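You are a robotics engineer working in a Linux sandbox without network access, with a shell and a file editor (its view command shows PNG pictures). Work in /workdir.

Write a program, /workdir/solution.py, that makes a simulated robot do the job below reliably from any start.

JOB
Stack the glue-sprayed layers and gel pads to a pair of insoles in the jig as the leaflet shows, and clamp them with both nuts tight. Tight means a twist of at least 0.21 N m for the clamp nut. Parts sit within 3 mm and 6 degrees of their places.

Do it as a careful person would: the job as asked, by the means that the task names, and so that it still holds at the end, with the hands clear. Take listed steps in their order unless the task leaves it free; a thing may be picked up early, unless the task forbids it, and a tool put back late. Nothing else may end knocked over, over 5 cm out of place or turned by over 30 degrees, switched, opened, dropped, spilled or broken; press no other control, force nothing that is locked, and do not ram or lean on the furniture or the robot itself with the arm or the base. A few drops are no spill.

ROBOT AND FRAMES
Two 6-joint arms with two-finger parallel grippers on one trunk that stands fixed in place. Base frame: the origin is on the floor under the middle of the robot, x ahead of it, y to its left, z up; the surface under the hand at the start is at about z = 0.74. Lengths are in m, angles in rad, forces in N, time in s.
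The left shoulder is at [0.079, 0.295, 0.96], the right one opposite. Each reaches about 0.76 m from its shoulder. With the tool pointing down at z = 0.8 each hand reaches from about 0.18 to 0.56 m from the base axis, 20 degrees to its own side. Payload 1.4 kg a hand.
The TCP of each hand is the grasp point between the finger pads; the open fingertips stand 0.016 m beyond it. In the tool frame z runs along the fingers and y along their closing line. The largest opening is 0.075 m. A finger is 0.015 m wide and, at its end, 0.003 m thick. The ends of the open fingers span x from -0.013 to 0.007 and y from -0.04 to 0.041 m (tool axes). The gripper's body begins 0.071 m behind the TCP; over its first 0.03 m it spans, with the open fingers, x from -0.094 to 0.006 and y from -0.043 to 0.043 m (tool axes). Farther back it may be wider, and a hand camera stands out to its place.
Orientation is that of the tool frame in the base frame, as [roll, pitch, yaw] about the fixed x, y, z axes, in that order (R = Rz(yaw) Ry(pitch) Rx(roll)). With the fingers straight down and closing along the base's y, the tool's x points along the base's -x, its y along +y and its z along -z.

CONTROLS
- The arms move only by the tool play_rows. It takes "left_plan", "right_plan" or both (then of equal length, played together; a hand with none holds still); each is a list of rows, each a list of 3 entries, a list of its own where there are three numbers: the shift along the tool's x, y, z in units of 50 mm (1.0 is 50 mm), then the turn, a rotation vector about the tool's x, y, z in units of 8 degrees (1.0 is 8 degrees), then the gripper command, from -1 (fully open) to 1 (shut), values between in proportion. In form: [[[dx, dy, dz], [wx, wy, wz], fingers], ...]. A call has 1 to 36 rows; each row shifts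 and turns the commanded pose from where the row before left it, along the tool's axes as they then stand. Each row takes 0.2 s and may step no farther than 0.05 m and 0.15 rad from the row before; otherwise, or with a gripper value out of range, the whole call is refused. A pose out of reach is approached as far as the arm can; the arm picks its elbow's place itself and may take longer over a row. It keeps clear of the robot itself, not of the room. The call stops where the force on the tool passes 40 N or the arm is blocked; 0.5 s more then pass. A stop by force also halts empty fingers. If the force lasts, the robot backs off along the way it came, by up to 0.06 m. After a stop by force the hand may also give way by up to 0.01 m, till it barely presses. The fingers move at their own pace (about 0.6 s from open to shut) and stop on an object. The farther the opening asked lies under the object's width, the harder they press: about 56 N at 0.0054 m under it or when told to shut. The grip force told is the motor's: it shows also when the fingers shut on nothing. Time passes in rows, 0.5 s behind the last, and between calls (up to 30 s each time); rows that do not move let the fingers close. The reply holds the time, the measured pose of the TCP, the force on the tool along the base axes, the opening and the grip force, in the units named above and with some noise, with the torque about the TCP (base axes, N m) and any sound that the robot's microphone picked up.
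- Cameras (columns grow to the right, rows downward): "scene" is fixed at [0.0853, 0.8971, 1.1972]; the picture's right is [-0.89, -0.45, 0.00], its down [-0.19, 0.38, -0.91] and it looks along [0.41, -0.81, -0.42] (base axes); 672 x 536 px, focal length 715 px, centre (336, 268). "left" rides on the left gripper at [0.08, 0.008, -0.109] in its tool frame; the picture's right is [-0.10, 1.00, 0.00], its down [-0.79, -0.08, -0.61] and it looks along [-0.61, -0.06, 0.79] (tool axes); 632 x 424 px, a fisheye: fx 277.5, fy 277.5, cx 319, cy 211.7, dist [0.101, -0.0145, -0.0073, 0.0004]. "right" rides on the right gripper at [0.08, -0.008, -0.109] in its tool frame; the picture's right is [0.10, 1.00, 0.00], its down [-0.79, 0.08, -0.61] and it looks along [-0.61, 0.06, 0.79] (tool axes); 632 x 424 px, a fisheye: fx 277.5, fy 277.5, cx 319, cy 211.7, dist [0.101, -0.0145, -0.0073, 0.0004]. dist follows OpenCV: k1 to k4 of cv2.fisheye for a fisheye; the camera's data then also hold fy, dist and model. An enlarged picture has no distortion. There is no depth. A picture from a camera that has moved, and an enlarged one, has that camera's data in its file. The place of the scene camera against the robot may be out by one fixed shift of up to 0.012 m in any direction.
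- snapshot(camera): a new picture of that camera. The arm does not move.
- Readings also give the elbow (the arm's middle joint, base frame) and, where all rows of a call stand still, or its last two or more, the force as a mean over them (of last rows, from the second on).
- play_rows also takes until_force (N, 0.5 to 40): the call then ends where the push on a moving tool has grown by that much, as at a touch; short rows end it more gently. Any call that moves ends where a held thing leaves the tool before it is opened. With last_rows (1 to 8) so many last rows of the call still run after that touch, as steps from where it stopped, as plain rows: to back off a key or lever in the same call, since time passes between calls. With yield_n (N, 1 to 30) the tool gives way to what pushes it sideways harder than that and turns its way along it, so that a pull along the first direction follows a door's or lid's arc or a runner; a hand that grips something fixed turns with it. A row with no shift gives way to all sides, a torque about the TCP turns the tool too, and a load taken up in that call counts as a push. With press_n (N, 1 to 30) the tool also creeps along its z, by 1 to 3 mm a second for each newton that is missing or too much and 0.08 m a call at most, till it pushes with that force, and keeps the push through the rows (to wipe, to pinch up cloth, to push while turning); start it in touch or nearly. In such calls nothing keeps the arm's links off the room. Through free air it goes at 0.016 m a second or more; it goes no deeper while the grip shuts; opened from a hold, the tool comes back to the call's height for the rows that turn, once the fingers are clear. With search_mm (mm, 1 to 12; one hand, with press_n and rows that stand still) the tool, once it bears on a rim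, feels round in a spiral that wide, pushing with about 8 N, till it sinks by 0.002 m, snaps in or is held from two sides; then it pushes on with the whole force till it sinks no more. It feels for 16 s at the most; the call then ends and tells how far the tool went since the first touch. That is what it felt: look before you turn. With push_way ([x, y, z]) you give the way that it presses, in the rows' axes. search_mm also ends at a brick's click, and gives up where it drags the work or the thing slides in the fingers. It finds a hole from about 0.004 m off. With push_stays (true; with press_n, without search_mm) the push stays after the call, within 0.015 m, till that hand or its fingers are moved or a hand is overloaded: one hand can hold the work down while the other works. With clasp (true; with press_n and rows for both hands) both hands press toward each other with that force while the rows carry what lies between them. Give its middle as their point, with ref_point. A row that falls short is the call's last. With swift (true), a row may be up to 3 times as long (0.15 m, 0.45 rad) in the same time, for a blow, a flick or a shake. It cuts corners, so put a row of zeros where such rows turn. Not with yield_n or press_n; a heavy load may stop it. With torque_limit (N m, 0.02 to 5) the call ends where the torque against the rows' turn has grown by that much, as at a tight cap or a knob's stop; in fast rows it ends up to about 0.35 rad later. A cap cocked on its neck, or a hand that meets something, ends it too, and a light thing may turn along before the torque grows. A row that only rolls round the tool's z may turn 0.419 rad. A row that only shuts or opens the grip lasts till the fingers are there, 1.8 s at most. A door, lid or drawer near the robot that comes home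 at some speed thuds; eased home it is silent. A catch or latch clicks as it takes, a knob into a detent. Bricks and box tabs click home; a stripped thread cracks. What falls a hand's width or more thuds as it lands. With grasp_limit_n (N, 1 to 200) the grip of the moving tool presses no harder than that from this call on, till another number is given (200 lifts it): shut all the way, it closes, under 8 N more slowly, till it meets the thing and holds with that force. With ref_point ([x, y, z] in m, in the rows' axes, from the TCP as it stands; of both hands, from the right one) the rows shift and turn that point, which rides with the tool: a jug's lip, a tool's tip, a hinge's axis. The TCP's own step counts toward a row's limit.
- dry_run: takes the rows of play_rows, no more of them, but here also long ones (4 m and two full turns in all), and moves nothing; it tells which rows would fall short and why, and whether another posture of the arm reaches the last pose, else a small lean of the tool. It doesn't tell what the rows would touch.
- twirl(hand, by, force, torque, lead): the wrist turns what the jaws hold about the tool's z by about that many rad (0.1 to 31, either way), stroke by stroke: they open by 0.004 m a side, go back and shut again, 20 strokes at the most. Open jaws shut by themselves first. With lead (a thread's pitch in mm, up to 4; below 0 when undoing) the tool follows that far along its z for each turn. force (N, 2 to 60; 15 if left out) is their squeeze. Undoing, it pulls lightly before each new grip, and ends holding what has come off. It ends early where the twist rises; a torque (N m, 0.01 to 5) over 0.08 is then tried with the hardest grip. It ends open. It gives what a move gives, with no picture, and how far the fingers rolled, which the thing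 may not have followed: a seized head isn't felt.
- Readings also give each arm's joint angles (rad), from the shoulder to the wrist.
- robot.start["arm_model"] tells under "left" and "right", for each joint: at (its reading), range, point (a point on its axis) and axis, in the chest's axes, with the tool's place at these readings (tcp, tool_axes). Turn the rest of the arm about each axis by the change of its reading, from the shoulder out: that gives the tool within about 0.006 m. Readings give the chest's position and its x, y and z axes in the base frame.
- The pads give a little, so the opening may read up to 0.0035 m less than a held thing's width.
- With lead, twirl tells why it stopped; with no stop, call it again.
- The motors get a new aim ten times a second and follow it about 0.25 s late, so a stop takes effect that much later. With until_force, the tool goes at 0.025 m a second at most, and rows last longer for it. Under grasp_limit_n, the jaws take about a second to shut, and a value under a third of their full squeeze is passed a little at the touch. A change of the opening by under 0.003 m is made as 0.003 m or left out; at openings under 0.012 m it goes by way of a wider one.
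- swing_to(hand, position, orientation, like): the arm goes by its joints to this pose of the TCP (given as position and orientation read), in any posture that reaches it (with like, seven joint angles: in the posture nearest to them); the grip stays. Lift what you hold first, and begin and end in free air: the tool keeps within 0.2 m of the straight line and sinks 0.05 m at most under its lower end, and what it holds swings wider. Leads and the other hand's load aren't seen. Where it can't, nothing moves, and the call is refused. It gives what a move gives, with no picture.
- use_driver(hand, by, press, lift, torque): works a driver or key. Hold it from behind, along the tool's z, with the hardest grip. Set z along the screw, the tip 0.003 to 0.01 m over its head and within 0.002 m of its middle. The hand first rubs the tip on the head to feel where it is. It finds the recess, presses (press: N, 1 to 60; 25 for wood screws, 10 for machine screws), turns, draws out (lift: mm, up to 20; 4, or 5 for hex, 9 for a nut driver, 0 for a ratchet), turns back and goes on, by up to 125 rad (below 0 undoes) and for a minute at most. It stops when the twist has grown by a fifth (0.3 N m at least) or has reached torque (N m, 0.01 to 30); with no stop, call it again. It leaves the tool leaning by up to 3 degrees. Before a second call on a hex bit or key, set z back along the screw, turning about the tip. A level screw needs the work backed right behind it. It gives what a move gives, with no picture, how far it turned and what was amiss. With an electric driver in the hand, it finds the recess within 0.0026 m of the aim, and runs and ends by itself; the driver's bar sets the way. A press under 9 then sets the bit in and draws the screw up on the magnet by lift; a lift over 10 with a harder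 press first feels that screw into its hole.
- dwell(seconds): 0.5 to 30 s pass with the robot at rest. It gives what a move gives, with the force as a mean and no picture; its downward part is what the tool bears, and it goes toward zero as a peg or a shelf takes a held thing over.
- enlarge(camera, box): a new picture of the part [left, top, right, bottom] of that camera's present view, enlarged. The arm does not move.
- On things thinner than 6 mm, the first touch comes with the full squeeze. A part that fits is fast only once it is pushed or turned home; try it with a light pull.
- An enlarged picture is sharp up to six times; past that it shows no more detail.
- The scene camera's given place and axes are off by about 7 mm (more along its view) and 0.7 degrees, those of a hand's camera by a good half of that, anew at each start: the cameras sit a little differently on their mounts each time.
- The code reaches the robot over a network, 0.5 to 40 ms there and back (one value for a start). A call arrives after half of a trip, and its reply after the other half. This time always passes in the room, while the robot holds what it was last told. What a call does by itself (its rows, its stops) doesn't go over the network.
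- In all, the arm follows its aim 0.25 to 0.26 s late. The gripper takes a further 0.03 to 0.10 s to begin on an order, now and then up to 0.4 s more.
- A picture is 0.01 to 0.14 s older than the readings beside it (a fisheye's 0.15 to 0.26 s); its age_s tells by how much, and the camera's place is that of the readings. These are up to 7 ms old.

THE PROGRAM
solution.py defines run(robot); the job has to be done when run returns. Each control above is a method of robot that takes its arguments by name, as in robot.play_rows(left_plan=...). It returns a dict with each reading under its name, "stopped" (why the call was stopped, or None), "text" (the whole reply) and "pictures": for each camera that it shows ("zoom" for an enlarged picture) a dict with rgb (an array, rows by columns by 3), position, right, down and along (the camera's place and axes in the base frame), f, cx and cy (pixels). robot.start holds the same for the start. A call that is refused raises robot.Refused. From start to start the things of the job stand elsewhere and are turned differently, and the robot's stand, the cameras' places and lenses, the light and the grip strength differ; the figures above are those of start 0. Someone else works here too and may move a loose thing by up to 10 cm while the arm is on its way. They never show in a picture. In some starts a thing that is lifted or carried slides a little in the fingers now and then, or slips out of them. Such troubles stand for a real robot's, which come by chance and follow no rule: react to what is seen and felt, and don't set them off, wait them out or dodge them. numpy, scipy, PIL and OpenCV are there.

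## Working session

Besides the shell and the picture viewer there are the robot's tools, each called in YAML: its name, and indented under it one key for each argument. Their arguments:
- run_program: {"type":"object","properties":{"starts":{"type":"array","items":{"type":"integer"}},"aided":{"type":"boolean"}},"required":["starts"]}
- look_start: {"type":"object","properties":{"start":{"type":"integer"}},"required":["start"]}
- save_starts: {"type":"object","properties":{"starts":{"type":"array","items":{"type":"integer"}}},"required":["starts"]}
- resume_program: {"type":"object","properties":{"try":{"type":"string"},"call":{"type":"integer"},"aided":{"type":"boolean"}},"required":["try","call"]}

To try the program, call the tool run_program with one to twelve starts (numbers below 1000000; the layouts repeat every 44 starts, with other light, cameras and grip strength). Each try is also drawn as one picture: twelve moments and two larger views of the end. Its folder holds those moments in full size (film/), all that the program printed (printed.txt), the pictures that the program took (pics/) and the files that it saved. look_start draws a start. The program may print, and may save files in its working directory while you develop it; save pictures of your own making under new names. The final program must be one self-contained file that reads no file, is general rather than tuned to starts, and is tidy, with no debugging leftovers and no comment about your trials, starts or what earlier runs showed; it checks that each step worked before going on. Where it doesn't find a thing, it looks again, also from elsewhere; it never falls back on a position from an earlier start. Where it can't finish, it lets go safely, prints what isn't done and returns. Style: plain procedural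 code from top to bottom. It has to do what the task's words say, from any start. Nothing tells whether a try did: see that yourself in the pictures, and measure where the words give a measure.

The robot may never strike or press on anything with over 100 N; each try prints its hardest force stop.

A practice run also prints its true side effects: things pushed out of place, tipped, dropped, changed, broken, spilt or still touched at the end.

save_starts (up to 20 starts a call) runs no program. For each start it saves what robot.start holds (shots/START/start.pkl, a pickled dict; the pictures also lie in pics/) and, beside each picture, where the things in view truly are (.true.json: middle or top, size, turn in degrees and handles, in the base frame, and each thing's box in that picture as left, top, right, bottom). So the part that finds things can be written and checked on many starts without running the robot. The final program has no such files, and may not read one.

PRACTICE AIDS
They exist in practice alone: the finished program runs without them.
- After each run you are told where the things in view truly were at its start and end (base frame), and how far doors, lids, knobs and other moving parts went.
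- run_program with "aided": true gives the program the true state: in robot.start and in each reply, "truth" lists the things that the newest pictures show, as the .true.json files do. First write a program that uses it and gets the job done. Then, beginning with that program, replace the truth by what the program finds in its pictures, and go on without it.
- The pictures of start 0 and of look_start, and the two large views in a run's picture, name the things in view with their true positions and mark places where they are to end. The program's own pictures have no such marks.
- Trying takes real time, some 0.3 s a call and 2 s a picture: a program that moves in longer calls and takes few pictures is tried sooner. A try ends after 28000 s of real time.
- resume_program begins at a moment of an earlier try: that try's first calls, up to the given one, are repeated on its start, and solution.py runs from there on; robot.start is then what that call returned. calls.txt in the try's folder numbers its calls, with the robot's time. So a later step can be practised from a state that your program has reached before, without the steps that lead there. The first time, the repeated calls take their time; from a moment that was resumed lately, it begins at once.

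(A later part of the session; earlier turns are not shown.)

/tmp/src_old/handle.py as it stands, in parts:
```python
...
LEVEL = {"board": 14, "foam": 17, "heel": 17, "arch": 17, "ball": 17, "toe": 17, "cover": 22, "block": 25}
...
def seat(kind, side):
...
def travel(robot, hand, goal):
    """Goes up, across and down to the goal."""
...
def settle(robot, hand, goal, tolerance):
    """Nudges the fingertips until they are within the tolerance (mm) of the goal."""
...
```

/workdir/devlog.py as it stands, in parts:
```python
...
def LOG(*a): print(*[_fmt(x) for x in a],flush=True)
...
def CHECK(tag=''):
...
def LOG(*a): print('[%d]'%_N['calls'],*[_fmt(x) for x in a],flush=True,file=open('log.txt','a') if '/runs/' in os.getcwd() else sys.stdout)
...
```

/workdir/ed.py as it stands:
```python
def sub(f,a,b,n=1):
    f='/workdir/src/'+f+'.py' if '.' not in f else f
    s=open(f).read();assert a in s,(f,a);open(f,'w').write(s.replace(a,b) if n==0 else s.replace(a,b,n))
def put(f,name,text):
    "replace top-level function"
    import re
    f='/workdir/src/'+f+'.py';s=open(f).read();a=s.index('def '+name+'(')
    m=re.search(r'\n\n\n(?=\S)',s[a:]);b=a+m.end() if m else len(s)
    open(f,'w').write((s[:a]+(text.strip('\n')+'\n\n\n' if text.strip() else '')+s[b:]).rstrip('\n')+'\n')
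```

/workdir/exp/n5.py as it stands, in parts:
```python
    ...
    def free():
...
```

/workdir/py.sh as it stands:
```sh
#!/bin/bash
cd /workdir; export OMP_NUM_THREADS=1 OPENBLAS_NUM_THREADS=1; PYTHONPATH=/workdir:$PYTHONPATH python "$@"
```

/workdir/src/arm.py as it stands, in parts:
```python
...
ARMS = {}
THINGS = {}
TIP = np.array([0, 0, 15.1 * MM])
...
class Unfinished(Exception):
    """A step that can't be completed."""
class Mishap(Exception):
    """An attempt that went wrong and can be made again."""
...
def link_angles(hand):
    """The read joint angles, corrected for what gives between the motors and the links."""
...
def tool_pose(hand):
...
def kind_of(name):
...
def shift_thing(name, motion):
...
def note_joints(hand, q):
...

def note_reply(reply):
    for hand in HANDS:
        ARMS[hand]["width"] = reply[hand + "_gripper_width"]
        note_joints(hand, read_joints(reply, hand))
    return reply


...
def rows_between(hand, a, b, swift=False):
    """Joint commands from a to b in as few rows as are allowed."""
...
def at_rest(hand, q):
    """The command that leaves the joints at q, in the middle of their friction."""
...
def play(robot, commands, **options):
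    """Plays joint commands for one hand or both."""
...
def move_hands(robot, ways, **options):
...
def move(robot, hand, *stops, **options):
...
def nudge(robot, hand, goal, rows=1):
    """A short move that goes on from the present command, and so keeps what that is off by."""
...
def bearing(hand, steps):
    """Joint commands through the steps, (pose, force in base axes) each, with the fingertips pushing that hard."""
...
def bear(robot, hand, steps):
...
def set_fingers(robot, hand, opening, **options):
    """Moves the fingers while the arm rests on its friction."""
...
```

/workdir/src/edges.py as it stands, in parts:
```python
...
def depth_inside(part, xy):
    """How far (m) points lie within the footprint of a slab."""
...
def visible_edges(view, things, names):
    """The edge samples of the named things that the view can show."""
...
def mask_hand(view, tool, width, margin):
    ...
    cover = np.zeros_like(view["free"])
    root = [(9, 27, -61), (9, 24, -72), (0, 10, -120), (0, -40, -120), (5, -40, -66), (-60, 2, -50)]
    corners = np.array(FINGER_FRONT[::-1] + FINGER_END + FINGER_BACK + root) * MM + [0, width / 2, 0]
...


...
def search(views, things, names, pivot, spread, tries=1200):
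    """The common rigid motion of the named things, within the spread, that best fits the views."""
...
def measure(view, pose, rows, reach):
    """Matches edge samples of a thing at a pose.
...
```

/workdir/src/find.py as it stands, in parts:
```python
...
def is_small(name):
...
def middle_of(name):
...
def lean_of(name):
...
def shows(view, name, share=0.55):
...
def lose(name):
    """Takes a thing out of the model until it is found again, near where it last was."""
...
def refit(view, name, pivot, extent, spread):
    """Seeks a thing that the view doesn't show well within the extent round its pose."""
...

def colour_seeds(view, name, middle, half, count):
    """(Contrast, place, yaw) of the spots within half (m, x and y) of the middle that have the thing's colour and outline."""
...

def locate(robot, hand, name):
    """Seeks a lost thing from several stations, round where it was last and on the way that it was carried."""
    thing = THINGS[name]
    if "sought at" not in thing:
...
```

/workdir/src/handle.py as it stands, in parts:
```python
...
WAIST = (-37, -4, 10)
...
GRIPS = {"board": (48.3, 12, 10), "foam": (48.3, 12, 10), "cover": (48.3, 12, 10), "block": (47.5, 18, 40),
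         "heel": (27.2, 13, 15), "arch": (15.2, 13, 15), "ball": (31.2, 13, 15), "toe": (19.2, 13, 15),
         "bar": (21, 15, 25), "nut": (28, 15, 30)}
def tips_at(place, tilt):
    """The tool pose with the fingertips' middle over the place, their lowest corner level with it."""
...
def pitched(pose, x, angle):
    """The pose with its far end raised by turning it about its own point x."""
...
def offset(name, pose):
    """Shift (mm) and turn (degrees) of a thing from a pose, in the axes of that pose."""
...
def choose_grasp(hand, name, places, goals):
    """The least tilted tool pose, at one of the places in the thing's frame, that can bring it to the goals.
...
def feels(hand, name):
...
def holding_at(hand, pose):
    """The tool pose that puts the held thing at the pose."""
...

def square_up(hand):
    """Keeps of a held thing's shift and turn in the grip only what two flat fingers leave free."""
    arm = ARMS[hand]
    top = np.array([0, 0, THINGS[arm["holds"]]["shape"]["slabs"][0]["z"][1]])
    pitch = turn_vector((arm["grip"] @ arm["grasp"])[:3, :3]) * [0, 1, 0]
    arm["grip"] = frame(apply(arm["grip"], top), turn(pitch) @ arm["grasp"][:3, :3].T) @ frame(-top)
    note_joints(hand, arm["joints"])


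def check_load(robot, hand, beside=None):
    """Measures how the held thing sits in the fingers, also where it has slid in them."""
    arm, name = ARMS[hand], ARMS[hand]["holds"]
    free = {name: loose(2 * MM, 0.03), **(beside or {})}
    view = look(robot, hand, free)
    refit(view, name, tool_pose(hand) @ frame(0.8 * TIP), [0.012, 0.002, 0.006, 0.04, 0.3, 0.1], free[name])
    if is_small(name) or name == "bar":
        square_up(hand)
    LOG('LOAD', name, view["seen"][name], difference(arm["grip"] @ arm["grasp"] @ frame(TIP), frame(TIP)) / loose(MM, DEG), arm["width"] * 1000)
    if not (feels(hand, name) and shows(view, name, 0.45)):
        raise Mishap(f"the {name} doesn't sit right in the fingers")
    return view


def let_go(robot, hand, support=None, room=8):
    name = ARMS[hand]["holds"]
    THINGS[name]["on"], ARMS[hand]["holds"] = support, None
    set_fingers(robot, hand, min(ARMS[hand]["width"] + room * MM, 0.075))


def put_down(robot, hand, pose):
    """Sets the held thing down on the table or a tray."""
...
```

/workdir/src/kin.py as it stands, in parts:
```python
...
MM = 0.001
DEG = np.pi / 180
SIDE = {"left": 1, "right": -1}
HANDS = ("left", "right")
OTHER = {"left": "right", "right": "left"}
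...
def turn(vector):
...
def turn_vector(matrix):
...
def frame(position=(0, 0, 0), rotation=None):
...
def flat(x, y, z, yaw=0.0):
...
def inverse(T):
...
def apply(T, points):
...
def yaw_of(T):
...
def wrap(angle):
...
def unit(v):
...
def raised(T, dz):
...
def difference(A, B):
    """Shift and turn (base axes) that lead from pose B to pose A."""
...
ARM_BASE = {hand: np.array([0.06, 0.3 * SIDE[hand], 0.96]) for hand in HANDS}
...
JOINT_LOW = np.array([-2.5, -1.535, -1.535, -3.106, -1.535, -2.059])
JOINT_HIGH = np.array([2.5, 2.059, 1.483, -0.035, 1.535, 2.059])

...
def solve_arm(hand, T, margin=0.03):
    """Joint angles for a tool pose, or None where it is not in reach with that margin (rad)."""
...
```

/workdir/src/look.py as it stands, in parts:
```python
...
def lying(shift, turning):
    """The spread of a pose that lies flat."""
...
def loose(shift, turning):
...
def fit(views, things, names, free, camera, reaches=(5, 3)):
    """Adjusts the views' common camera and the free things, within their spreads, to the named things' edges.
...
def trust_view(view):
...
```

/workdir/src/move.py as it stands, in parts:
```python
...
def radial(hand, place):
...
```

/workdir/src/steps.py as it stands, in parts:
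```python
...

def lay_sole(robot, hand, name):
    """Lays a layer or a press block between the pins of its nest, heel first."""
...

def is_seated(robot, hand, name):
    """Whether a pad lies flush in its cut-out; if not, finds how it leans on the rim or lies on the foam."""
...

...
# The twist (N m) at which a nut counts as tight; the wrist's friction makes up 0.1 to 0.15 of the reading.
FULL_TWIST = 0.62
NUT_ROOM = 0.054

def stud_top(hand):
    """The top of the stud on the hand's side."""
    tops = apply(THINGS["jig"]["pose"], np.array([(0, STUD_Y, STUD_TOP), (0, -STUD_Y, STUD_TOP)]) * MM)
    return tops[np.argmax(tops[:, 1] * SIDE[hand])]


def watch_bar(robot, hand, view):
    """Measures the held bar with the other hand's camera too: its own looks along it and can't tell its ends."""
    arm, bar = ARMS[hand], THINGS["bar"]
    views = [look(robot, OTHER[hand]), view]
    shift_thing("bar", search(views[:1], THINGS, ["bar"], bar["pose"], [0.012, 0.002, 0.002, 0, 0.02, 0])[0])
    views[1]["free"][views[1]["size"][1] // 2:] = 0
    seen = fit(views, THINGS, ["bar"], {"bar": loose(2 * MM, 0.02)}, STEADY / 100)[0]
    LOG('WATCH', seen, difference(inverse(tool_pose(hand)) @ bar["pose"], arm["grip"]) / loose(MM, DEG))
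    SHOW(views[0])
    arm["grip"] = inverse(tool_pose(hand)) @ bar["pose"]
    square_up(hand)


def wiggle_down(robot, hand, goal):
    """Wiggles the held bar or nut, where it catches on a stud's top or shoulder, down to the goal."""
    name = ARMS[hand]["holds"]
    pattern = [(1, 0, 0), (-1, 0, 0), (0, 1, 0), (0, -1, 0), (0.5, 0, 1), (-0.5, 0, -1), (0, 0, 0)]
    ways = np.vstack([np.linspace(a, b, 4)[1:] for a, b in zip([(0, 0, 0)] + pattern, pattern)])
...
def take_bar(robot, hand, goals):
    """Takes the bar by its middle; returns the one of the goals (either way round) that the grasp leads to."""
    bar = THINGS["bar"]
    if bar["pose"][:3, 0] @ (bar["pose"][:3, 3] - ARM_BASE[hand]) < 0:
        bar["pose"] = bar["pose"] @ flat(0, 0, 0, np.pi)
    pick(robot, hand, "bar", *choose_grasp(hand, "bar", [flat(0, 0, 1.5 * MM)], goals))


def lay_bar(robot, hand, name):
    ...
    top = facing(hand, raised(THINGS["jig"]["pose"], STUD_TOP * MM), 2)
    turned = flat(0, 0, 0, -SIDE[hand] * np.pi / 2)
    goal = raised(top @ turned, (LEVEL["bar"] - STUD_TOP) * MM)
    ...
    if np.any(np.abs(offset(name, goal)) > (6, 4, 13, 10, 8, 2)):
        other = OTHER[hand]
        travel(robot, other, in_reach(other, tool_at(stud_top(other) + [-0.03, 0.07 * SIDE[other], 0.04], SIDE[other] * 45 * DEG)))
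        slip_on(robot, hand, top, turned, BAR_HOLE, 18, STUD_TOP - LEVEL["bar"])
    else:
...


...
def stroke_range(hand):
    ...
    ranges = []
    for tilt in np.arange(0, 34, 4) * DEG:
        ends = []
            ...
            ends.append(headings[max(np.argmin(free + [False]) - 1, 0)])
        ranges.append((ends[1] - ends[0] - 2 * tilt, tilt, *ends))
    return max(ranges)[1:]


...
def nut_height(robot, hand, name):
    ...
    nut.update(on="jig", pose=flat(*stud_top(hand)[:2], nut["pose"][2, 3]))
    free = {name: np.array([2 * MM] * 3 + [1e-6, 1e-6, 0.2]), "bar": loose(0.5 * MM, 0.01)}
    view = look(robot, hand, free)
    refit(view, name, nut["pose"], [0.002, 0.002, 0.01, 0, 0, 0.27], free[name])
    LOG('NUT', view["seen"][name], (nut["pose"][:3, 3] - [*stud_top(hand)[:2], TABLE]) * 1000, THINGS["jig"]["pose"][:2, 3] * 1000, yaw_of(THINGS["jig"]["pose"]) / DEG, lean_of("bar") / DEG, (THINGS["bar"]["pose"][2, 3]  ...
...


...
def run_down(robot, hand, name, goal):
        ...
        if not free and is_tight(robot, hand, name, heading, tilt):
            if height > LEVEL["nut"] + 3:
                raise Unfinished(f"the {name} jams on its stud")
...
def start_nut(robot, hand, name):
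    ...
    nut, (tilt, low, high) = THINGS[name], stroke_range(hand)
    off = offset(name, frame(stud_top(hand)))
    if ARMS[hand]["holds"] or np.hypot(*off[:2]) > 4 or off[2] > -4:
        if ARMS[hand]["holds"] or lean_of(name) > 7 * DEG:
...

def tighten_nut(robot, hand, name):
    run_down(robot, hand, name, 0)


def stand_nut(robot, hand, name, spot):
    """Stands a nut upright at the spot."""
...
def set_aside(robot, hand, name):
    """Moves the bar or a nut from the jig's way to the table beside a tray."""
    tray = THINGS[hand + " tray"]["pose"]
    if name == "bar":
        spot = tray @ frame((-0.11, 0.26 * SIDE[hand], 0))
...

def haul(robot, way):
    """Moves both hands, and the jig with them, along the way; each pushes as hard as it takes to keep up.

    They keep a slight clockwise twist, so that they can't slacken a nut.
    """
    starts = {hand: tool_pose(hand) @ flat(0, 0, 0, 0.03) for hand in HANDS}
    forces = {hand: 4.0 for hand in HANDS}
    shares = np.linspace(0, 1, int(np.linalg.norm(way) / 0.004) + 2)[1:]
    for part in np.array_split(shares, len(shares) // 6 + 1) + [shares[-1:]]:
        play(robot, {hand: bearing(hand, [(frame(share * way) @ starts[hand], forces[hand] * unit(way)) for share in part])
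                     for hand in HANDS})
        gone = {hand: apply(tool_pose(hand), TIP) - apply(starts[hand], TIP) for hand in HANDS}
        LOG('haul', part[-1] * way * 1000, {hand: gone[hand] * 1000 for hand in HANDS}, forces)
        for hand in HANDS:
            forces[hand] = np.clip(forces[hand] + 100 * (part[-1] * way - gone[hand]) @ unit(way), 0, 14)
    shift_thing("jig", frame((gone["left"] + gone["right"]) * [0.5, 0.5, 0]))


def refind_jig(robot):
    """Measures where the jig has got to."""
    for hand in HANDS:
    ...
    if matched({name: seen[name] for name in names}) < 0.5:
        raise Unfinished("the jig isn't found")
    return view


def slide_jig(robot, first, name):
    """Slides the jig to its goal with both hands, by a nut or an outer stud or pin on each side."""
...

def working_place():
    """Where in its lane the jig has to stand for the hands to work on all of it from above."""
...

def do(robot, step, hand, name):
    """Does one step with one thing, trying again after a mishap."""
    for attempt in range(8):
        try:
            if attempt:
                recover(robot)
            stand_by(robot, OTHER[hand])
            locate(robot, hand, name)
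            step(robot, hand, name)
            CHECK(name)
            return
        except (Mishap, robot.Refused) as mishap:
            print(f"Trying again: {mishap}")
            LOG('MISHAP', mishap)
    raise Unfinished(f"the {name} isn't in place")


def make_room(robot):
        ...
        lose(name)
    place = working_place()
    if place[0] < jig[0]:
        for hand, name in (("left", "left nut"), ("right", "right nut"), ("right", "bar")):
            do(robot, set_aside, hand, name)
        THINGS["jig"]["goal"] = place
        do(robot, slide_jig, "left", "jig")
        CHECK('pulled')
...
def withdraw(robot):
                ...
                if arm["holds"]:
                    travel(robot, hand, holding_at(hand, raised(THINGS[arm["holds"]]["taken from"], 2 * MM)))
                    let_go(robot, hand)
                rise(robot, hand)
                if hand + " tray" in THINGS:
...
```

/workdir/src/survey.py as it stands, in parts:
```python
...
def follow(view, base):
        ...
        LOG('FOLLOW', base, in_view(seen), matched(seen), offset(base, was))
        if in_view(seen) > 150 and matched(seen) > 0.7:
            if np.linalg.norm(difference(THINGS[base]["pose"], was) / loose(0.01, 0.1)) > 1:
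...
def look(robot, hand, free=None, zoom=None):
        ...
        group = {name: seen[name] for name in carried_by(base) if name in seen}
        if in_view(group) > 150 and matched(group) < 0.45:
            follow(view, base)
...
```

```bash
cd /workdir; cp -r src /tmp/src045; cat > /tmp/e.py <<'E'
from ed import *
sub('kin','JOINT_HIGH = np.array([2.5, 2.059, 1.483, -0.035, 1.535, 2.059])','JOINT_HIGH = np.array([2.5, 2.059, 1.22, -0.035, 1.535, 2.059])')
sub('edges','(0, -40, -120), (5, -40, -66), (-60, 2, -50)]','(0, -40, -120), (-45, -40, -34), (-45, 2, -34)]')
sub('arm','''        note_reply(reply)
        if reply["stopped"]:
            for hand in HANDS:
                ARMS[hand]["adrift"] = True
            for hand in commands:''','''        note_reply(reply)
        if reply["stopped"] or "out of reach" in reply["text"]:
            for hand in HANDS:
                ARMS[hand]["adrift"] = True
        if reply["stopped"]:
            for hand in commands:''')
sub('survey','''        if in_view(group) > 150 and matched(group) < 0.45:''','''        if in_view(group) > 150 and matched(group) < 0.45 and base in seen and seen[base][1] < 0.55:''')
sub('survey','''        if in_view(seen) > 150 and matched(seen) > 0.7:''','''        if in_view(seen) > 150 and matched(seen) > 0.7 and seen[base][1] > 0.6:''')
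sub('find','''def colour_seeds(''','''def best_fit(view, name, guesses, spread, reaches):
    """Fits a thing from each of the guesses and keeps the best; returns the share of its edges that is matched."""
    thing, results = THINGS[name], []
    for thing["pose"] in guesses:
        count, share = fit([view], THINGS, [name], {name: spread}, STEADY / 1000, reaches)[0][name]
        results.append(((share - 0.7) * count, share, thing["pose"]))
    _, share, thing["pose"] = max(results, key=lambda result: result[0])
    return share


def colour_seeds(''')

put('handle','pick','''def confirm(robot, hand, name):
    """Measures where a lying thing is, and loses it if it has been moved away."""
    spread = lying(2 * MM, 1e-6 if kind_of(name) in ("heel", "ball", "toe") else 0.03)
    view = look(robot, hand, {name: spread})
    refit(view, name, THINGS[name]["pose"], 6 * spread * (spread > 1e-5), spread)
    LOG('BEFORE', name, view["seen"][name])
    if not shows(view, name):
        lose(name)
        raise Mishap(f"the {name} isn't where it was")


def pick(robot, hand, name, grasp, twist=np.eye(4)):
    """Takes a thing, with the tool at the grasp (a pose in the thing's frame)."""
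    arm, thing = ARMS[hand], THINGS[name]
    width, room, squeeze = GRIPS[kind_of(name)]
    arm["opening"] = (width + room) * MM
    travel(robot, hand, raised(thing["pose"] @ twist @ grasp, thing["shape"]["slabs"][0]["z"][1] + 0.012))
    confirm(robot, hand, name)
    move(robot, hand, (thing["pose"] @ twist @ grasp, SLOW))
    settle(robot, hand, thing["pose"] @ twist @ grasp, (1.5, 1.6, 0.8) if is_small(name) else (4, 2.5, 1.5))
    set_fingers(robot, hand, 0, grasp_limit_n=squeeze)
    LOG('GRIP', name, arm["width"] * 1000)
    if not feels(hand, name):
        set_fingers(robot, hand, (width + room) * MM)
        lose(name)
        raise Mishap(f"the fingers missed the {name}")
    grip = inverse(tool_pose(hand)) @ thing["pose"] @ twist
    arm.update(holds=name, grasp=grasp, grip=frame((0, -apply(grip @ grasp, TIP)[1], 0)) @ grip)
    thing.update({"on": hand, "taken from": thing["pose"] @ twist})
''')
put('handle','square_up','''def square_up(hand):
    """Keeps of a held thing's turn in the grip only what the two flat fingers leave free."""
    arm = ARMS[hand]
    top = np.array([0, 0, THINGS[arm["holds"]]["shape"]["slabs"][0]["z"][1]])
    kept = turn_vector((arm["grasp"] @ arm["grip"])[:3, :3]) * [kind_of(arm["holds"]) in PAD_SIZE, 1, 0]
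    arm["grip"] = frame(apply(arm["grip"], top), arm["grasp"][:3, :3].T @ turn(kept)) @ frame(-top)
    note_joints(hand, arm["joints"])
''')
put('handle','check_load','''def check_load(robot, hand, beside=None):
    """Measures how the held thing sits in the fingers, also where it has slid in them."""
    arm, name = ARMS[hand], ARMS[hand]["holds"]
    pad = kind_of(name) in PAD_SIZE
    grip, spread = arm["grip"], loose(1 * MM, 0.06) if pad else loose(2 * MM, 0.03)
    view = look(robot, hand, {name: spread, **(beside or {})}, zoom=middle_of(name) if pad else None)
    if not shows(view, name, 0.9 if pad else 0.7):
        pivot = tool_pose(hand) @ frame(0.8 * TIP)
        guesses, THINGS[name]["pose"] = [THINGS[name]["pose"]], tool_pose(hand) @ grip
        for extent in ([0.003, 0.001, 0.002, 0.05, 0.08, 0.03], [0.012, 0.002, 0.006, 0.1, 0.3, 0.1]):
            guesses.append(search([view], THINGS, [name], pivot, extent, 3000)[0] @ THINGS[name]["pose"])
        view["seen"][name] = (view["seen"][name][0], best_fit(view, name, guesses, spread, (7, 4, 3)))
        trust_view(view)
    if is_small(name) or name == "bar":
        square_up(hand)
    LOG('LOAD', name, view["seen"][name], difference(arm["grip"] @ arm["grasp"] @ frame(TIP), frame(TIP)) / loose(MM, DEG), arm["width"] * 1000)
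    if not (feels(hand, name) and shows(view, name, 0.45)):
        raise Mishap(f"the {name} doesn't sit right in the fingers")
    return view
''')
open('src/handle.py','a').write('''

def put_back(robot, hand):
    """Lets go of the held thing where it was taken."""
    name = ARMS[hand]["holds"]
    travel(robot, hand, raised(THINGS[name]["taken from"] @ ARMS[hand]["grasp"], 2 * MM))
    let_go(robot, hand, room=14)
    lose(name)
''')

put('steps','lay_sole','''def waist_grasp(hand, name, goal):
    """A grasp across the waist of a layer or block, from heel or toe, that can bring it to the goal."""
    side, kind = name.split()
    x, y, yaw = np.multiply(WAIST, (MM, SIDE[side] * MM, SIDE[side] * DEG))
    places = [flat(x, y, 4 * MM if kind == "block" else -1.5 * MM, yaw + back) for back in (0, np.pi)]
    return choose_grasp(hand, name, places, [frame((0.008, 0, 0)) @ pitched(goal, x, tip * DEG) for tip in (-4, 4)])


def turn_across(robot, hand, name):
    """Lays a sole across the arm's line, from where the wrist can turn it either way; a layer rests on the block."""
    side, kind = name.split()
    block = side + " block"
    if kind == "block":
        rest = THINGS[side + " tray"]["pose"] @ tray_place(kind, SIDE[side])
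    else:
        locate(robot, hand, block)
        travel(robot, hand, in_reach(hand, tool_at(middle_of(block) + [0, 0, 0.1])))
        confirm(robot, hand, block)
        rest = THINGS[block]["pose"] @ flat(0, 0, THICK["block"] * MM, np.pi)
    waist = rest @ frame((WAIST[0] * MM, 0, 0))
    angle = wrap(2 * (radial(hand, waist[:3, 3]) - yaw_of(rest) - WAIST[2] * SIDE[side] * DEG) + np.pi) / 2
    goal = waist @ flat(0, 0, 0, np.clip(angle, -0.35, 0.35)) @ frame((-WAIST[0] * MM, -WAIST[1] * SIDE[side] * MM, 0))
    pick(robot, hand, name, *waist_grasp(hand, name, goal))
    put_down(robot, hand, goal)


def lower_sole(robot, hand, name, height):
    """Lowers the held sole between the pins, heel first, and rocks it where it catches on one."""
    low = over_nest(name, -2, height, 0)
    heel, tool = low @ frame((-0.09, 0, 0)), holding_at(hand, low)
    move(robot, hand, (holding_at(hand, over_nest(name, 3, 30.5, 4)), SLOW),
         (holding_at(hand, over_nest(name, -3, 30.5, 4)), SLOW / 2), (tool, SLOW / 2))
    for size in (0, 1, 1.7):
        if size:
            bear(robot, hand, [(heel @ flat(0, 0, 0, share * 1.2 * DEG) @ inverse(heel) @ tool, 0.4 * share * low[:3, 1])
                               for share in size * np.sin(np.arange(1, 13) * np.pi / 6)])
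        check_load(robot, hand)
        ends = apply(THINGS[name]["pose"], [(0.09, 0, 0), (-0.09, 0, 0)])[:, 2] - TABLE
        LOG('DOWN', name, offset(name, seat(name)), ends * 1000)
        if ends.max() < (PIN_TOP - 3) * MM:
            return
    raise Mishap(f"the {name} has caught on a pin")


def lay_sole(robot, hand, name):
    """Lays a layer or a press block in the middle of its nest."""
    if not ARMS[hand]["holds"]:
        locate(robot, hand, name)
        try:
            grasp = waist_grasp(hand, name, seat(name))
        except Mishap:
            turn_across(robot, hand, name)
            grasp = waist_grasp(hand, name, seat(name))
        pick(robot, hand, name, *grasp)
    travel(robot, hand, holding_at(hand, over_nest(name, 3, 44, 4)))
    check_load(robot, hand)
    for k in range(5):
        off = offset(name, over_nest(name, 3, 39, 4))
        heel, ball = off[1] + off[5] * DEG * np.array([-90, 40])
        LOG('hover', k, off, heel, ball)
        if abs(heel) < 1.5 and abs(ball) < 0.8 and abs(off[0]) < 3:
            break
        nudge(robot, hand, holding_at(hand, over_nest(name, 3, 39, 4)))
    lower_sole(robot, hand, name, LEVEL[kind_of(name)] + (1.5 if kind_of(name) == "block" else 2.5))
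    for _ in range(3):
        off = offset(name, seat(name))[:2]
        LOG('centre', off)
        if np.hypot(*off) < 1.1:
            break
        nudge(robot, hand, frame(-seat(name)[:3, :2] @ off * 0.8 * MM) @ tool_pose(hand))
    let_go(robot, hand, "jig")
    THINGS[name]["pose"] = seat(name)
    rise(robot, hand)
    view = look(robot, hand, {name: lying(2 * MM, 0.02)})
    off = offset(name, seat(name))
    LOG('PLACED', name, off, view["seen"][name])
    if not shows(view, name, 0.6) or np.hypot(*off[:2]) > 3 or abs(off[5]) > 4:
        lose(name)
        raise Mishap(f"the {name} doesn't lie flat in its nest")
''')
put('steps','is_seated','''def is_empty(view, name):
    """Whether the view shows the foot of the wall in a pad's cut-out."""
    foam = THINGS[name]["on"]
    rows = visible_edges(view, {foam: THINGS[foam]}, [foam])[foam]
    within = apply(inverse(seat(name)) @ THINGS[foam]["pose"], rows[:, :3])
    rows = rows[(rows[:, 2] == 0) & (depth_inside(THINGS[name]["shape"]["slabs"][0], 0.85 * within[:, :2]) > 0)]
    LOG('empty', len(rows), len(rows) and np.mean(np.abs(measure(view, THINGS[foam]["pose"], rows, 5)[2]) < 1.5))
    return len(rows) > 5 and np.mean(np.abs(measure(view, THINGS[foam]["pose"], rows, 5)[2]) < 1.5) > 0.8


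def is_flush(robot, hand, name):
    """Whether a pad lies flush in its cut-out; if not, finds how it leans on the rim or lies on the foam, or loses it."""
    pad, (length, width) = THINGS[name], PAD_SIZE[kind_of(name)]
    spin = 1 if length > width else 1e-6
    pad.pop("sought at", None)
    pad.update(on=name.split()[0] + " foam", pose=seat(name))
    view = look(robot, hand, {pad["on"]: lying(1 * MM, 0.01)}, zoom=middle_of(name))
    home, pad["pose"] = seat(name), raised(seat(name), 5 * MM)
    guesses = [search([view], THINGS, [name], pad["pose"], [0.018, 0.018, 0, 0, 0, 0.4 * spin])[0] @ pad["pose"]]
    for angle in np.arange(12) * np.pi / 6:
        way = np.array([np.cos(angle), np.sin(angle), 0])
        span = width + (length - width) * abs(way[0])
        for out, lean in [(0.5, 0)] + [(out, 5 / (span - out)) for out in (1, 3, 6)]:
            guesses.append(home @ frame((out * way + [0, 0, lean * span / 2]) * MM, turn(np.cross(way, (0, 0, lean)))))
    share = best_fit(view, name, guesses, np.array([1.5 * MM, 1.5 * MM, 0.5 * MM, 0.05, 0.05, 0.04 * spin]), (10, 6, 4, 3))
    rim = inverse(raised(home, 5 * MM))
    outline, eye = apply(rim @ pad["pose"], visible_edges(view, THINGS, [name])[name][:, :3]), apply(rim, view["pose"][:3, 3])
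    x, y, _ = (outline + (eye - outline) * outline[:, 2:] / (outline[:, 2:] - eye[2])).T / MM
    astray = np.abs(np.hypot(np.maximum(np.abs(x) - (length - width) / 2, 0), y) - width / 2) > 2
    LOG('PAD', name, share, astray.mean(), offset(name, home))
    if share < 0.68 or (astray.mean() < 0.05 and is_empty(view, name)):
        lose(name)
    elif astray.mean() < 0.05:
        pad["pose"] = home
        return True
    return False
''')
put('steps','lay_pad','''def seat_pad(robot, hand, name):
    """Pushes a pad that leans in its cut-out home; returns whether it lies flush."""
    for pushes in range(4):
        if is_flush(robot, hand, name):
            return True
        if pushes == 3 or lean_of(name) < 4 * DEG:
            return False
        push_in(robot, hand, name)


def lay_pad(robot, hand, name):
    """Sets a pad into its cut-out, near edge first, and sees to it that it lies flush."""
    pad = THINGS[name]
    if not ARMS[hand]["holds"]:
        if np.linalg.norm(pad.get("sought at", middle_of(name)) - seat(name)[:3, 3]) < 0.04:
            ARMS[hand]["opening"] = 0.04
            travel(robot, hand, touching(hand, apply(seat(name), (0, 0, 0.03))))
            if seat_pad(robot, hand, name):
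                return
        locate(robot, hand, name)
        pad["pose"] = facing(hand, pad["pose"], 2)
        goals = [over_cut_out(hand, name, 10, 0, pitch) for pitch in (14, 20)]
        pick(robot, hand, name, *choose_grasp(hand, name, [flat(2.5 * MM, 0, 1.2 * MM)], goals))
    travel(robot, hand, holding_at(hand, over_cut_out(hand, name, 4.5, 25, 20)))
    for _ in range(3):
        if dip_pad(robot, hand, name):
            break
    let_go(robot, hand)
    move(robot, hand, (raised(tool_pose(hand), 0.025), EASY))
    if not seat_pad(robot, hand, name):
        raise Mishap(f"the {name} doesn't lie flush in its cut-out")
''')
put('steps','stud_top','''def stud_top(hand):
    """The top of the stud that the hand serves."""
    return apply(THINGS["jig"]["pose"], np.array([0, STUD_Y * SIDE[hand] * THINGS["jig"]["left stud"], STUD_TOP]) * MM)


def share_out_studs():
    """Gives each hand a stud, so that the longer of the two reaches is as short as can be."""
    longest = {}
    for THINGS["jig"]["left stud"] in (1, -1):
        longest[THINGS["jig"]["left stud"]] = max(np.linalg.norm(stud_top(hand) - ARM_BASE[hand]) for hand in HANDS)
    THINGS["jig"]["left stud"] = min(longest, key=longest.get)


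def studs_abreast():
    return abs(THINGS["jig"]["pose"][0, 0]) > 0.7


def watching(hand):
    """A tool pose from which the hand's camera sees one end of the bar, as it comes over the studs, from the side."""
    if studs_abreast():
        return tool_at(stud_top(hand) + [-0.03, 0.07 * SIDE[hand], 0.04], SIDE[hand] * 45 * DEG)
    return tool_at(THINGS["jig"]["pose"][:3, 3] + [-0.09, 0.125 * SIDE[hand], 0.1], -SIDE[hand] * 10 * DEG)
''')
sub('steps','''    bar = THINGS["bar"]
    if bar["pose"][:3, 0] @''','''    bar = THINGS["bar"]
    locate(robot, hand, "bar")
    if bar["pose"][:3, 0] @''')
sub('steps','''    turned = flat(0, 0, 0, -SIDE[hand] * np.pi / 2)''','''    turned = flat(0, 0, 0, np.sign(radial(hand, top[:3, 3]) - yaw_of(top)) * np.pi / 2)''')
sub('steps','''        other = OTHER[hand]
        travel(robot, other, in_reach(other, tool_at(stud_top(other) + [-0.03, 0.07 * SIDE[other], 0.04], SIDE[other] * 45 * DEG)))
''','''        travel(robot, OTHER[hand], in_reach(OTHER[hand], watching(OTHER[hand])))
''')
sub('steps','for tilt in np.arange(0, 34, 4) * DEG:','for tilt in np.arange(0, 46, 4) * DEG:')
sub('steps','''        ranges.append((ends[1] - ends[0] - 2 * tilt, tilt, *ends))
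    return max(ranges)[1:]''','''        if ends[1] - ends[0] > 15 * DEG:
            ranges.append((ends[1] - ends[0] - 2 * tilt, tilt, *ends))
    if not ranges:
        raise Unfinished(f"the {hand} hand can't turn a nut on its stud")
    return max(ranges)[1:]''')
sub('steps','''np.array([2 * MM] * 3 + [1e-6, 1e-6, 0.2]), "bar"''','''np.array([0.15 * MM, 0.15 * MM, 2 * MM, 1e-6, 1e-6, 0.2]), "bar"''')
sub('steps','''[0.002, 0.002, 0.01, 0, 0, 0.27], free[name])''','''[0.001, 0.001, 0.01, 0, 0, 0.27], free[name])''')
sub('steps','if height > LEVEL["nut"] + 3:','if height > LEVEL["nut"] + 4.5:')
sub('steps','FULL_TWIST = 0.62','FULL_TWIST = 0.55')
sub('steps','''    off = offset(name, frame(stud_top(hand)))
''','''    locate(robot, hand, name)
    off = offset(name, frame(stud_top(hand)))
''')
sub('steps','''    tray = THINGS[hand + " tray"]["pose"]
    if name == "bar":''','''    locate(robot, hand, name)
    tray = THINGS[hand + " tray"]["pose"]
    if name == "bar":''')
put('steps','haul','''def haul(robot, way):
    """Moves both hands, and the jig with them, along the way; each pushes as hard as it takes to keep up."""
    starts = {hand: tool_pose(hand) for hand in HANDS}
    forces = {hand: 4 * unit(way) for hand in HANDS}
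    shares = np.linspace(0, 1, int(np.linalg.norm(way) / 0.003) + 2)[1:]
    try:
        for part in np.array_split(shares, len(shares) // 5 + 1) + [shares[-1:]]:
            reply = play(robot, {hand: bearing(hand, [(frame(share * way) @ starts[hand], forces[hand]) for share in part])
                         for hand in HANDS})
            for hand in HANDS:
                short = apply(starts[hand], TIP) + part[-1] * way - apply(tool_pose(hand), TIP)
                LOG('haul', hand, short * 1000, forces[hand], np.array(reply[hand + "_force"]))
                forces[hand] = np.clip(forces[hand] + 100 * short, [-14, -2, -2], [14, 2, 2])
    finally:
        gone = sum(apply(tool_pose(hand), TIP) - apply(starts[hand], TIP) for hand in HANDS)
        shift_thing("jig", frame(gone * [0.5, 0.5, 0]))
    play(robot, {hand: rows_between(hand, ARMS[hand]["command"], at_rest(hand, link_angles(hand))) for hand in HANDS})
''')
sub('steps','''        raise Unfinished("the jig isn't found")
    return view
''','''        raise Unfinished("the jig isn't found")
    if np.linalg.norm(THINGS["jig"]["goal"] - THINGS["jig"]["pose"][:3, 3]) > 0.025:
        raise Mishap("the jig hasn't come along")
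''')
sub('steps','''    """Measures where the jig has got to."""''','''    """Measures where the jig has got to, and checks that this is its goal."""''')
put('steps','slide_jig','''def pull_jig(robot, first, name):
    """Pulls the jig to its goal with both hands, by the outermost stud or pin on each side."""
    jig, rods = THINGS[name], THINGS[name]["shape"]["rods"]
    way = jig["goal"] - jig["pose"][:3, 3]
    for hand in (first, OTHER[first]):
        tops = apply(jig["pose"], rods[:, [0, 1, 4]])
        spot = tops[np.argmax(tops @ [-0.2, SIDE[hand], 0])] - [0, 0, 0.014]
        hold = inverse(jig["pose"]) @ flat(*spot, radial(hand, spot))
        grasp = choose_grasp(hand, "jig", [hold], [frame(way) @ jig["pose"]])[0]
        ARMS[hand]["opening"] = 0.03
        travel(robot, hand, raised(jig["pose"] @ grasp, 0.025))
        look(robot, hand)
        move(robot, hand, (jig["pose"] @ grasp, SLOW))
        settle(robot, hand, jig["pose"] @ grasp, (2, 2, 2))
        set_fingers(robot, hand, 0, grasp_limit_n=35)
        LOG('GRIP rod', ARMS[hand]["width"] * 1000)
        if ARMS[hand]["width"] < 2 * MM:
            raise Mishap("the fingers missed the jig")
    haul(robot, way)
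    for hand in HANDS:
        set_fingers(robot, hand, 0.03)
    refind_jig(robot)


def push_jig(robot, first, name):
    """Pushes the jig back to its goal by its near edge, with the fingertips of both hands."""
    jig = THINGS[name]
    square = flat(0, 0, 0, wrap(4 * yaw_of(jig["pose"])) / 4 - yaw_of(jig["pose"]))
    for hand in (first, OTHER[first]):
        ARMS[hand]["opening"] = 0.015
        edge = square @ tips_at(frame((-0.124, 0.088 * SIDE[hand], 6 * MM)), 30 * DEG)
        travel(robot, hand, frame((-0.01, 0, 0.02)) @ jig["pose"] @ edge)
        look(robot, hand)
        move(robot, hand, (frame((-0.006, 0, 0)) @ jig["pose"] @ edge, SLOW), (jig["pose"] @ edge, SLOW))
        settle(robot, hand, jig["pose"] @ edge, (4, 4, 1.5))
    haul(robot, jig["goal"] - jig["pose"][:3, 3])
    move_hands(robot, {hand: [(frame((-0.015, 0, 0.005)) @ tool_pose(hand), SLOW)] for hand in HANDS})
    refind_jig(robot)
''')
put('steps','working_place','''def pull_needed():
    """How far the jig has to come nearer for the hands to turn both nuts from above."""
    ahead, across, _ = np.transpose([stud_top(hand) - ARM_BASE[hand] for hand in HANDS])
    return min(np.max(ahead - np.sqrt(0.485 ** 2 - across ** 2)), 0.13)
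''')
put('steps','do','''def do(robot, step, hand, name):
    """Does one step with one thing; after a mishap it tries again, now and then with a fresh grip."""
    for attempt in range(10):
        try:
            if attempt:
                recover(robot)
            stand_by(robot, OTHER[hand])
            if ARMS[hand]["holds"] and attempt % 3 == 0:
                put_back(robot, hand)
            step(robot, hand, name)
            CHECK(name)
            return
        except (Mishap, robot.Refused) as mishap:
            print(f"Trying again: {mishap}")
            LOG('MISHAP', mishap)
    raise Unfinished(f"the {name} isn't in place")
''')
sub('steps','''    place = working_place()
    if place[0] < jig[0]:''','''    share_out_studs()
    if pull_needed() > 0.015:''')
sub('steps','''        THINGS["jig"]["goal"] = place
        do(robot, slide_jig, "left", "jig")''','''        THINGS["jig"]["goal"] = jig - [pull_needed(), 0, 0]
        do(robot, pull_jig, "left", "jig")''')
sub('steps','''            do(robot, slide_jig, "left", "jig")''','''            do(robot, push_jig, "left", "jig")''')
E
PYTHONPATH=. python /tmp/e.py; python - <<'E'
import pickle
d=pickle.load(open('/workdir/shots/16/start.pkl','rb'));print(list(d))
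import json;print(json.load(open('/workdir/shots/16/pics/000_left.true.json')))
E
grep -n "truth" runs/*/log.txt | head -3
```

```text
['stopped', 'text', 'clock', 'left_position', 'left_orientation', 'left_force', 'left_moment', 'left_gripper_width', 'left_grip_force', 'left_joint angles', 'left_elbow', 'right_position', 'right_orientation', 'right_force', 'right_moment', 'right_gripper_width', 'right_grip_force', 'right_joint angles', 'right_elbow', 'chest position', 'chest axes', 'pictures', 'arm_model']
{'time_s': 0.0, 'things': [{'name': 'lay-up jig', 'centre': [0.576, 0.01, 0.772], 'size': [0.236, 0.23, 0.064], 'yaw': 176.0, 'tilt': 0, 'foot_top_z': [0.74, 0.803], 'box': [186, 197, 333, 313]}, {'name': 'left-foot fibre board', 'centre': [0.616, 0.214, 0.758], 'size': [0.07, 0.192, 0.003], 'yaw': -90.0, 'tilt': 0, 'foot_top_z': [0.757, 0.76], 'box': [360, 234, 398, 302]}, {'name': 'left-foot cut-out foam layer', 'centre': [0.616, 0.314, 0.759], 'size': [0.07, 0.192, 0.005], 'yaw': -90.0, 'tilt': 0, 'foot_top_z': [0.757, 0.762]}, {'name': 'left-foot top cover', 'centre': [0.617, 0.414, 0.758], 'size': [0.07, 0.192, 0.003], 'yaw': -90.0, 'tilt': 0, 'foot_top_z': [0.757, 0.76], 'box': [476, 231, 507, 279]}, {'name': 'left-foot press block', 'centre': [0.453, 0.259, 0.756], 'size': [0.07, 0.192, 0.014], 'yaw': 0.0, 'tilt': 0, 'foot_top_z': [0.749, 0.763], 'box': [355, 175, 485, 222]}, {'name': 'heel gel pad', 'centre': [0.489, 0.434, 0.758], 'size': [0.028, 0.028, 0.005], 'yaw': -90.0, 'tilt': 0, 'foot_top_z': [0.756, 0.761], 'box': [511, 210, 528, 225]}, {'name': 'arch gel pad', 'centre': [0.421, 0.444, 0.758], 'size': [0.016, 0.042, 0.005], 'yaw': -90.0, 'tilt': 0, 'foot_top_z': [0.756, 0.761], 'box': [532, 169, 550, 195]}, {'name': 'ball gel pad', 'centre': [0.415,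 0.394, 0.758], 'size': [0.032, 0.032, 0.005], 'yaw': -90.0, 'tilt': 0, 'foot_top_z': [0.756, 0.761], 'box': [504, 168, 526, 189]}, {'name': 'toe gel pad', 'centre': [0.485, 0.387, 0.758], 'size': [0.02, 0.02, 0.005], 'yaw': -90.0, 'tilt': 0, 'foot_top_z': [0.756, 0.761], 'box': [489, 209, 502, 222]}, {'name': 'right-foot fibre board', 'centre': [0.621, -0.191, 0.758], 'size': [0.07, 0.192, 0.003], 'yaw': -90.0, 'tilt': 0, 'foot_top_z': [0.757, 0.76], 'box': [152, 237, 182, 281]}, {'name': 'right-foot cut-out foam layer', 'centre': [0.621, -0.291, 0.759], 'size': [0.07, 0.192, 0.005], 'yaw': -90.0, 'tilt': 0, 'foot_top_z': [0.757, 0.762], 'box': [112, 236, 163, 295]}, {'name': 'right-foot top cover', 'centre': [0.621, -0.391, 0.758], 'size': [0.07, 0.192, 0.003], 'yaw': -90.0, 'tilt': 0, 'foot_top_z': [0.757, 0.76], 'box': [81, 235, 131, 291]}, {'name': 'right-foot press block', 'centre': [0.459, -0.236, 0.756], 'size': [0.07, 0.192, 0.014], 'yaw': 180.0, 'tilt': 0, 'foot_top_z': [0.749, 0.763], 'box': [81, 190, 168, 228]}, {'name': 'heel gel pad', 'centre': [0.493, -0.41, 0.758], 'size': [0.028, 0.028, 0.005], 'yaw': -90.0, 'tilt': 0, 'foot_top_z': [0.756, 0.761], 'box': [63, 218, 74, 230]}, {'name': 'arch gel pad', 'centre': [0.425, -0.42, 0.758], 'size': [0.016, 0.042, 0.005], 'yaw': -90.0, 'tilt': 0, 'foot_top_z': [0.756, 0.761], 'box': [41, 189, 56, 206]}, {'name': 'ball gel pad', 'centre': [0.42, -0.37, 0.758], 'size': [0.032, 0.032, 0.005], 'yaw': -90.0, 'tilt': 0, 'foot_top_z': [0.756, 0.761], 'box': [54, 187, 69, 203]}]}
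runs/034_start22/log.txt:4:[375]    truth right ball [0.508, -0.037, 0.761] 8
runs/034_start22/log.txt:12:[382]    truth right ball [0.51, -0.035, 0.759] 0
runs/034_start22/log.txt:16:[386]    truth right heel [0.408, -0.026, 0.759] 0
```

```bash
cd /workdir; cat > /tmp/e.py <<'E'
from ed import *
put('steps','tighten_nut','''def tighten_nut(robot, hand, name):
    if THINGS[name]["on"] != "jig":
        start_nut(robot, hand, name)
    run_down(robot, hand, name, 0)
''')
sub('steps','''                    travel(robot, hand, holding_at(hand, raised(THINGS[arm["holds"]]["taken from"], 2 * MM)))
                    let_go(robot, hand)
''','''                    put_back(robot, hand)
''')
E
PYTHONPATH=. python /tmp/e.py; cat dev.py | head -12; cat > mock.py <<'E'
import dev,sys
from dev import *
G=dev.__dict__
class R:
    class Refused(Exception): pass
    def dwell(s,**k): return {}
def play_(robot,commands,**o):
    for h,c in commands.items(): ARMS[h]['command']=c[-1];note_joints(h,c[-1])
    return {h+k:[0,0,1] for h in HANDS for k in('_force','_moment')}
class Seen(dict):
    def __missing__(s,k): return (100,1.0)
def locate_(robot,hand,name):
    t=THINGS[name]
    if 'sought at' in t:
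        p=t.pop('sought at');j=HOME[0]
        t['pose']=t['taken from'] if 'taken from' in t else {'bar':flat(j[0]-0.15,j[1],TABLE,np.pi/2),'left nut':flat(j[0]-0.17,j[1]+0.135,TABLE),'right nut':flat(j[0]-0.19,j[1]-0.02,TABLE)}[name]
N={'strokes':0}
def nut_height_(robot,hand,name):
    THINGS[name].update(on='jig',pose=flat(*stud_top(hand)[:2],TABLE+0.047));N[hand]=np.round(np.array(stroke_range(hand))/DEG);return 47
def stroke_(robot,hand,name,heading,tilt,careful): circle(robot,hand,name,heading,tilt,0.26);return False
msgs=[];tilts=[]
def LOG_(*a):
    if a[0] in('MISHAP','UNFINISHED'): msgs.append(str(a[1]))
    if a[0]=='grasp': tilts.append('%s%s%d%s'%(a[1][0],a[1].split()[-1][:2],round(a[2]),'/%d'%round(a[3]) if a[3] else ''))
def flush_(robot,hand,name):
    THINGS[name].update(on=name.split()[0]+' foam',pose=seat(name));touching(hand,middle_of(name)+[0.016,0,0]);return True
G.update(play=play_,lead=lambda hand,path,loads=None,swift=False:list(path),at_rest=lambda h,q:q,sag=lambda q:0*q,trail=lambda q:0*q,note_reply=lambda r:r,
  look=lambda *a,**k:{'seen':Seen()},check_load=lambda *a,**k:None,watch_bar=lambda *a:None,locate=locate_,is_flush=flush_,nut_height=nut_height_,feels=lambda *a:True,
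  refind_jig=lambda r:None,LOG=LOG_,CHECK=lambda *a:None,stroke=stroke_,survey=lambda r:None,print=lambda *a:None)
HOME=[0]
cases=[(x,y,a) for a in eval(sys.argv[1]) for x,y in eval(sys.argv[2])]
for x,y,a in cases:
    THINGS.clear();msgs.clear();tilts.clear();HOME[0]=(x,y);N.clear()
    for h in HANDS:
        q=solve_arm(h,tool_at((0.35,0.3*SIDE[h],0.9)))
        ARMS[h]={"joints": q, "command": q, "way": np.zeros(6), "adrift": False, "width": 0.075, "opening": 0.075,"errors": np.zeros(18), "rest": np.eye(4),"holds":None}
        add_tray(h);shift_thing(h+' tray',frame((x+0.04-0.59,y-0.006*SIDE[h],0)))
    THINGS['jig']={'shape':jig_shape(),'pose':flat(x,y,TABLE,a*DEG),'on':None}
    G['run'](R())
    print(x,y,a,'FAIL '+str(list(dict.fromkeys(msgs))[:3]) if msgs else 'ok',N.get('left'),N.get('right'),' '.join(tilts) if len(sys.argv)>3 else '')
E
./py.sh mock.py "[0,180,-94,90]" "[(0.465,-0.09),(0.495,0.06),(0.576,0.01),(0.595,-0.09),(0.645,-0.04)]"
```

```text
import json,pickle,glob,sys,os,time
from PIL import Image
_here=os.path.dirname(os.path.abspath(__file__))
for _f in open(_here+'/src/order.txt').read().split():
    exec(compile(open(f'{_here}/src/{_f}.py').read(),f'{_here}/src/{_f}.py','exec'))
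exec(open(_here+'/devlog.py').read())
np.set_printoptions(precision=3,suppress=True,linewidth=170)
def loadpic(f):
    d=json.load(open(f.replace('.png','.json')));d['rgb']=np.array(Image.open(f).convert('RGB'));return d
def loadview(f): return make_view(loadpic(f))
def save(f,m): Image.fromarray(np.clip(m,0,255).astype('u1')).save(f if '/' in f else _here+'/pics/'+f)
def tile(ims,cols):
0.465 -0.09 0 ok [  12. -130.   60.] [  0. -80. 110.] 
0.495 0.06 0 ok [   0. -113.   77.] [  8. -63. 127.] 
0.576 0.01 0 ok [   8. -118.   72.] [  8. -70. 120.] 
0.595 -0.09 0 ok [  12. -130.   60.] [  0. -80. 110.] 
0.645 -0.04 0 ok [ 24. -98.  47.] [  8. -76. 114.] 
0.465 -0.09 180 FAIL ["the left hand can't reach the left board and its place", "the left board isn't in place"] None None 
0.495 0.06 180 FAIL ["the right hand can't reach the right board and its place", "the right board isn't in place"] None None 
0.576 0.01 180 ok [   8. -118.   72.] [  8. -70. 120.] 
0.595 -0.09 180 FAIL ["the left hand can't reach the left board and its place", "the left board isn't in place"] None None 
0.645 -0.04 180 FAIL ["the left hand can't reach the left board and its place", "the left board isn't in place"] None None 
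0.465 -0.09 -94 ok [   0. -153.   37.] [  8. -70. 120.] 
0.495 0.06 -94 FAIL ["the left hand doesn't reach [0.239 0.157 0.781]", "the jig isn't in place"] [   8. -126.   64.] [  0. -35. 155.] 
0.576 0.01 -94 ok [ 44. -86.  24.] [  0. -47. 143.] 
0.595 -0.09 -94 FAIL ["the left hand can't reach the left toe and its place", "the left toe isn't in place"] None None 
0.645 -0.04 -94 FAIL ["the left hand can't reach the left board and its place", "the left board isn't in place"] None None 
0.465 -0.09 90 FAIL ["the right hand doesn't reach [ 0.253 -0.178  0.781]", "the jig isn't in place"] [   0. -154.   36.] [  8. -69. 121.] 
0.495 0.06 90 ok [   8. -125.   65.] [  0. -36. 154.] 
0.576 0.01 90 ok [ 40. -86.  24.] [  0. -47. 143.] 
0.595 -0.09 90 ok [  12. -147.   43.] [ 36. -38.  82.] 
0.645 -0.04 90 ok [   8. -139.   51.] [ 44. -10.  60.] 
```

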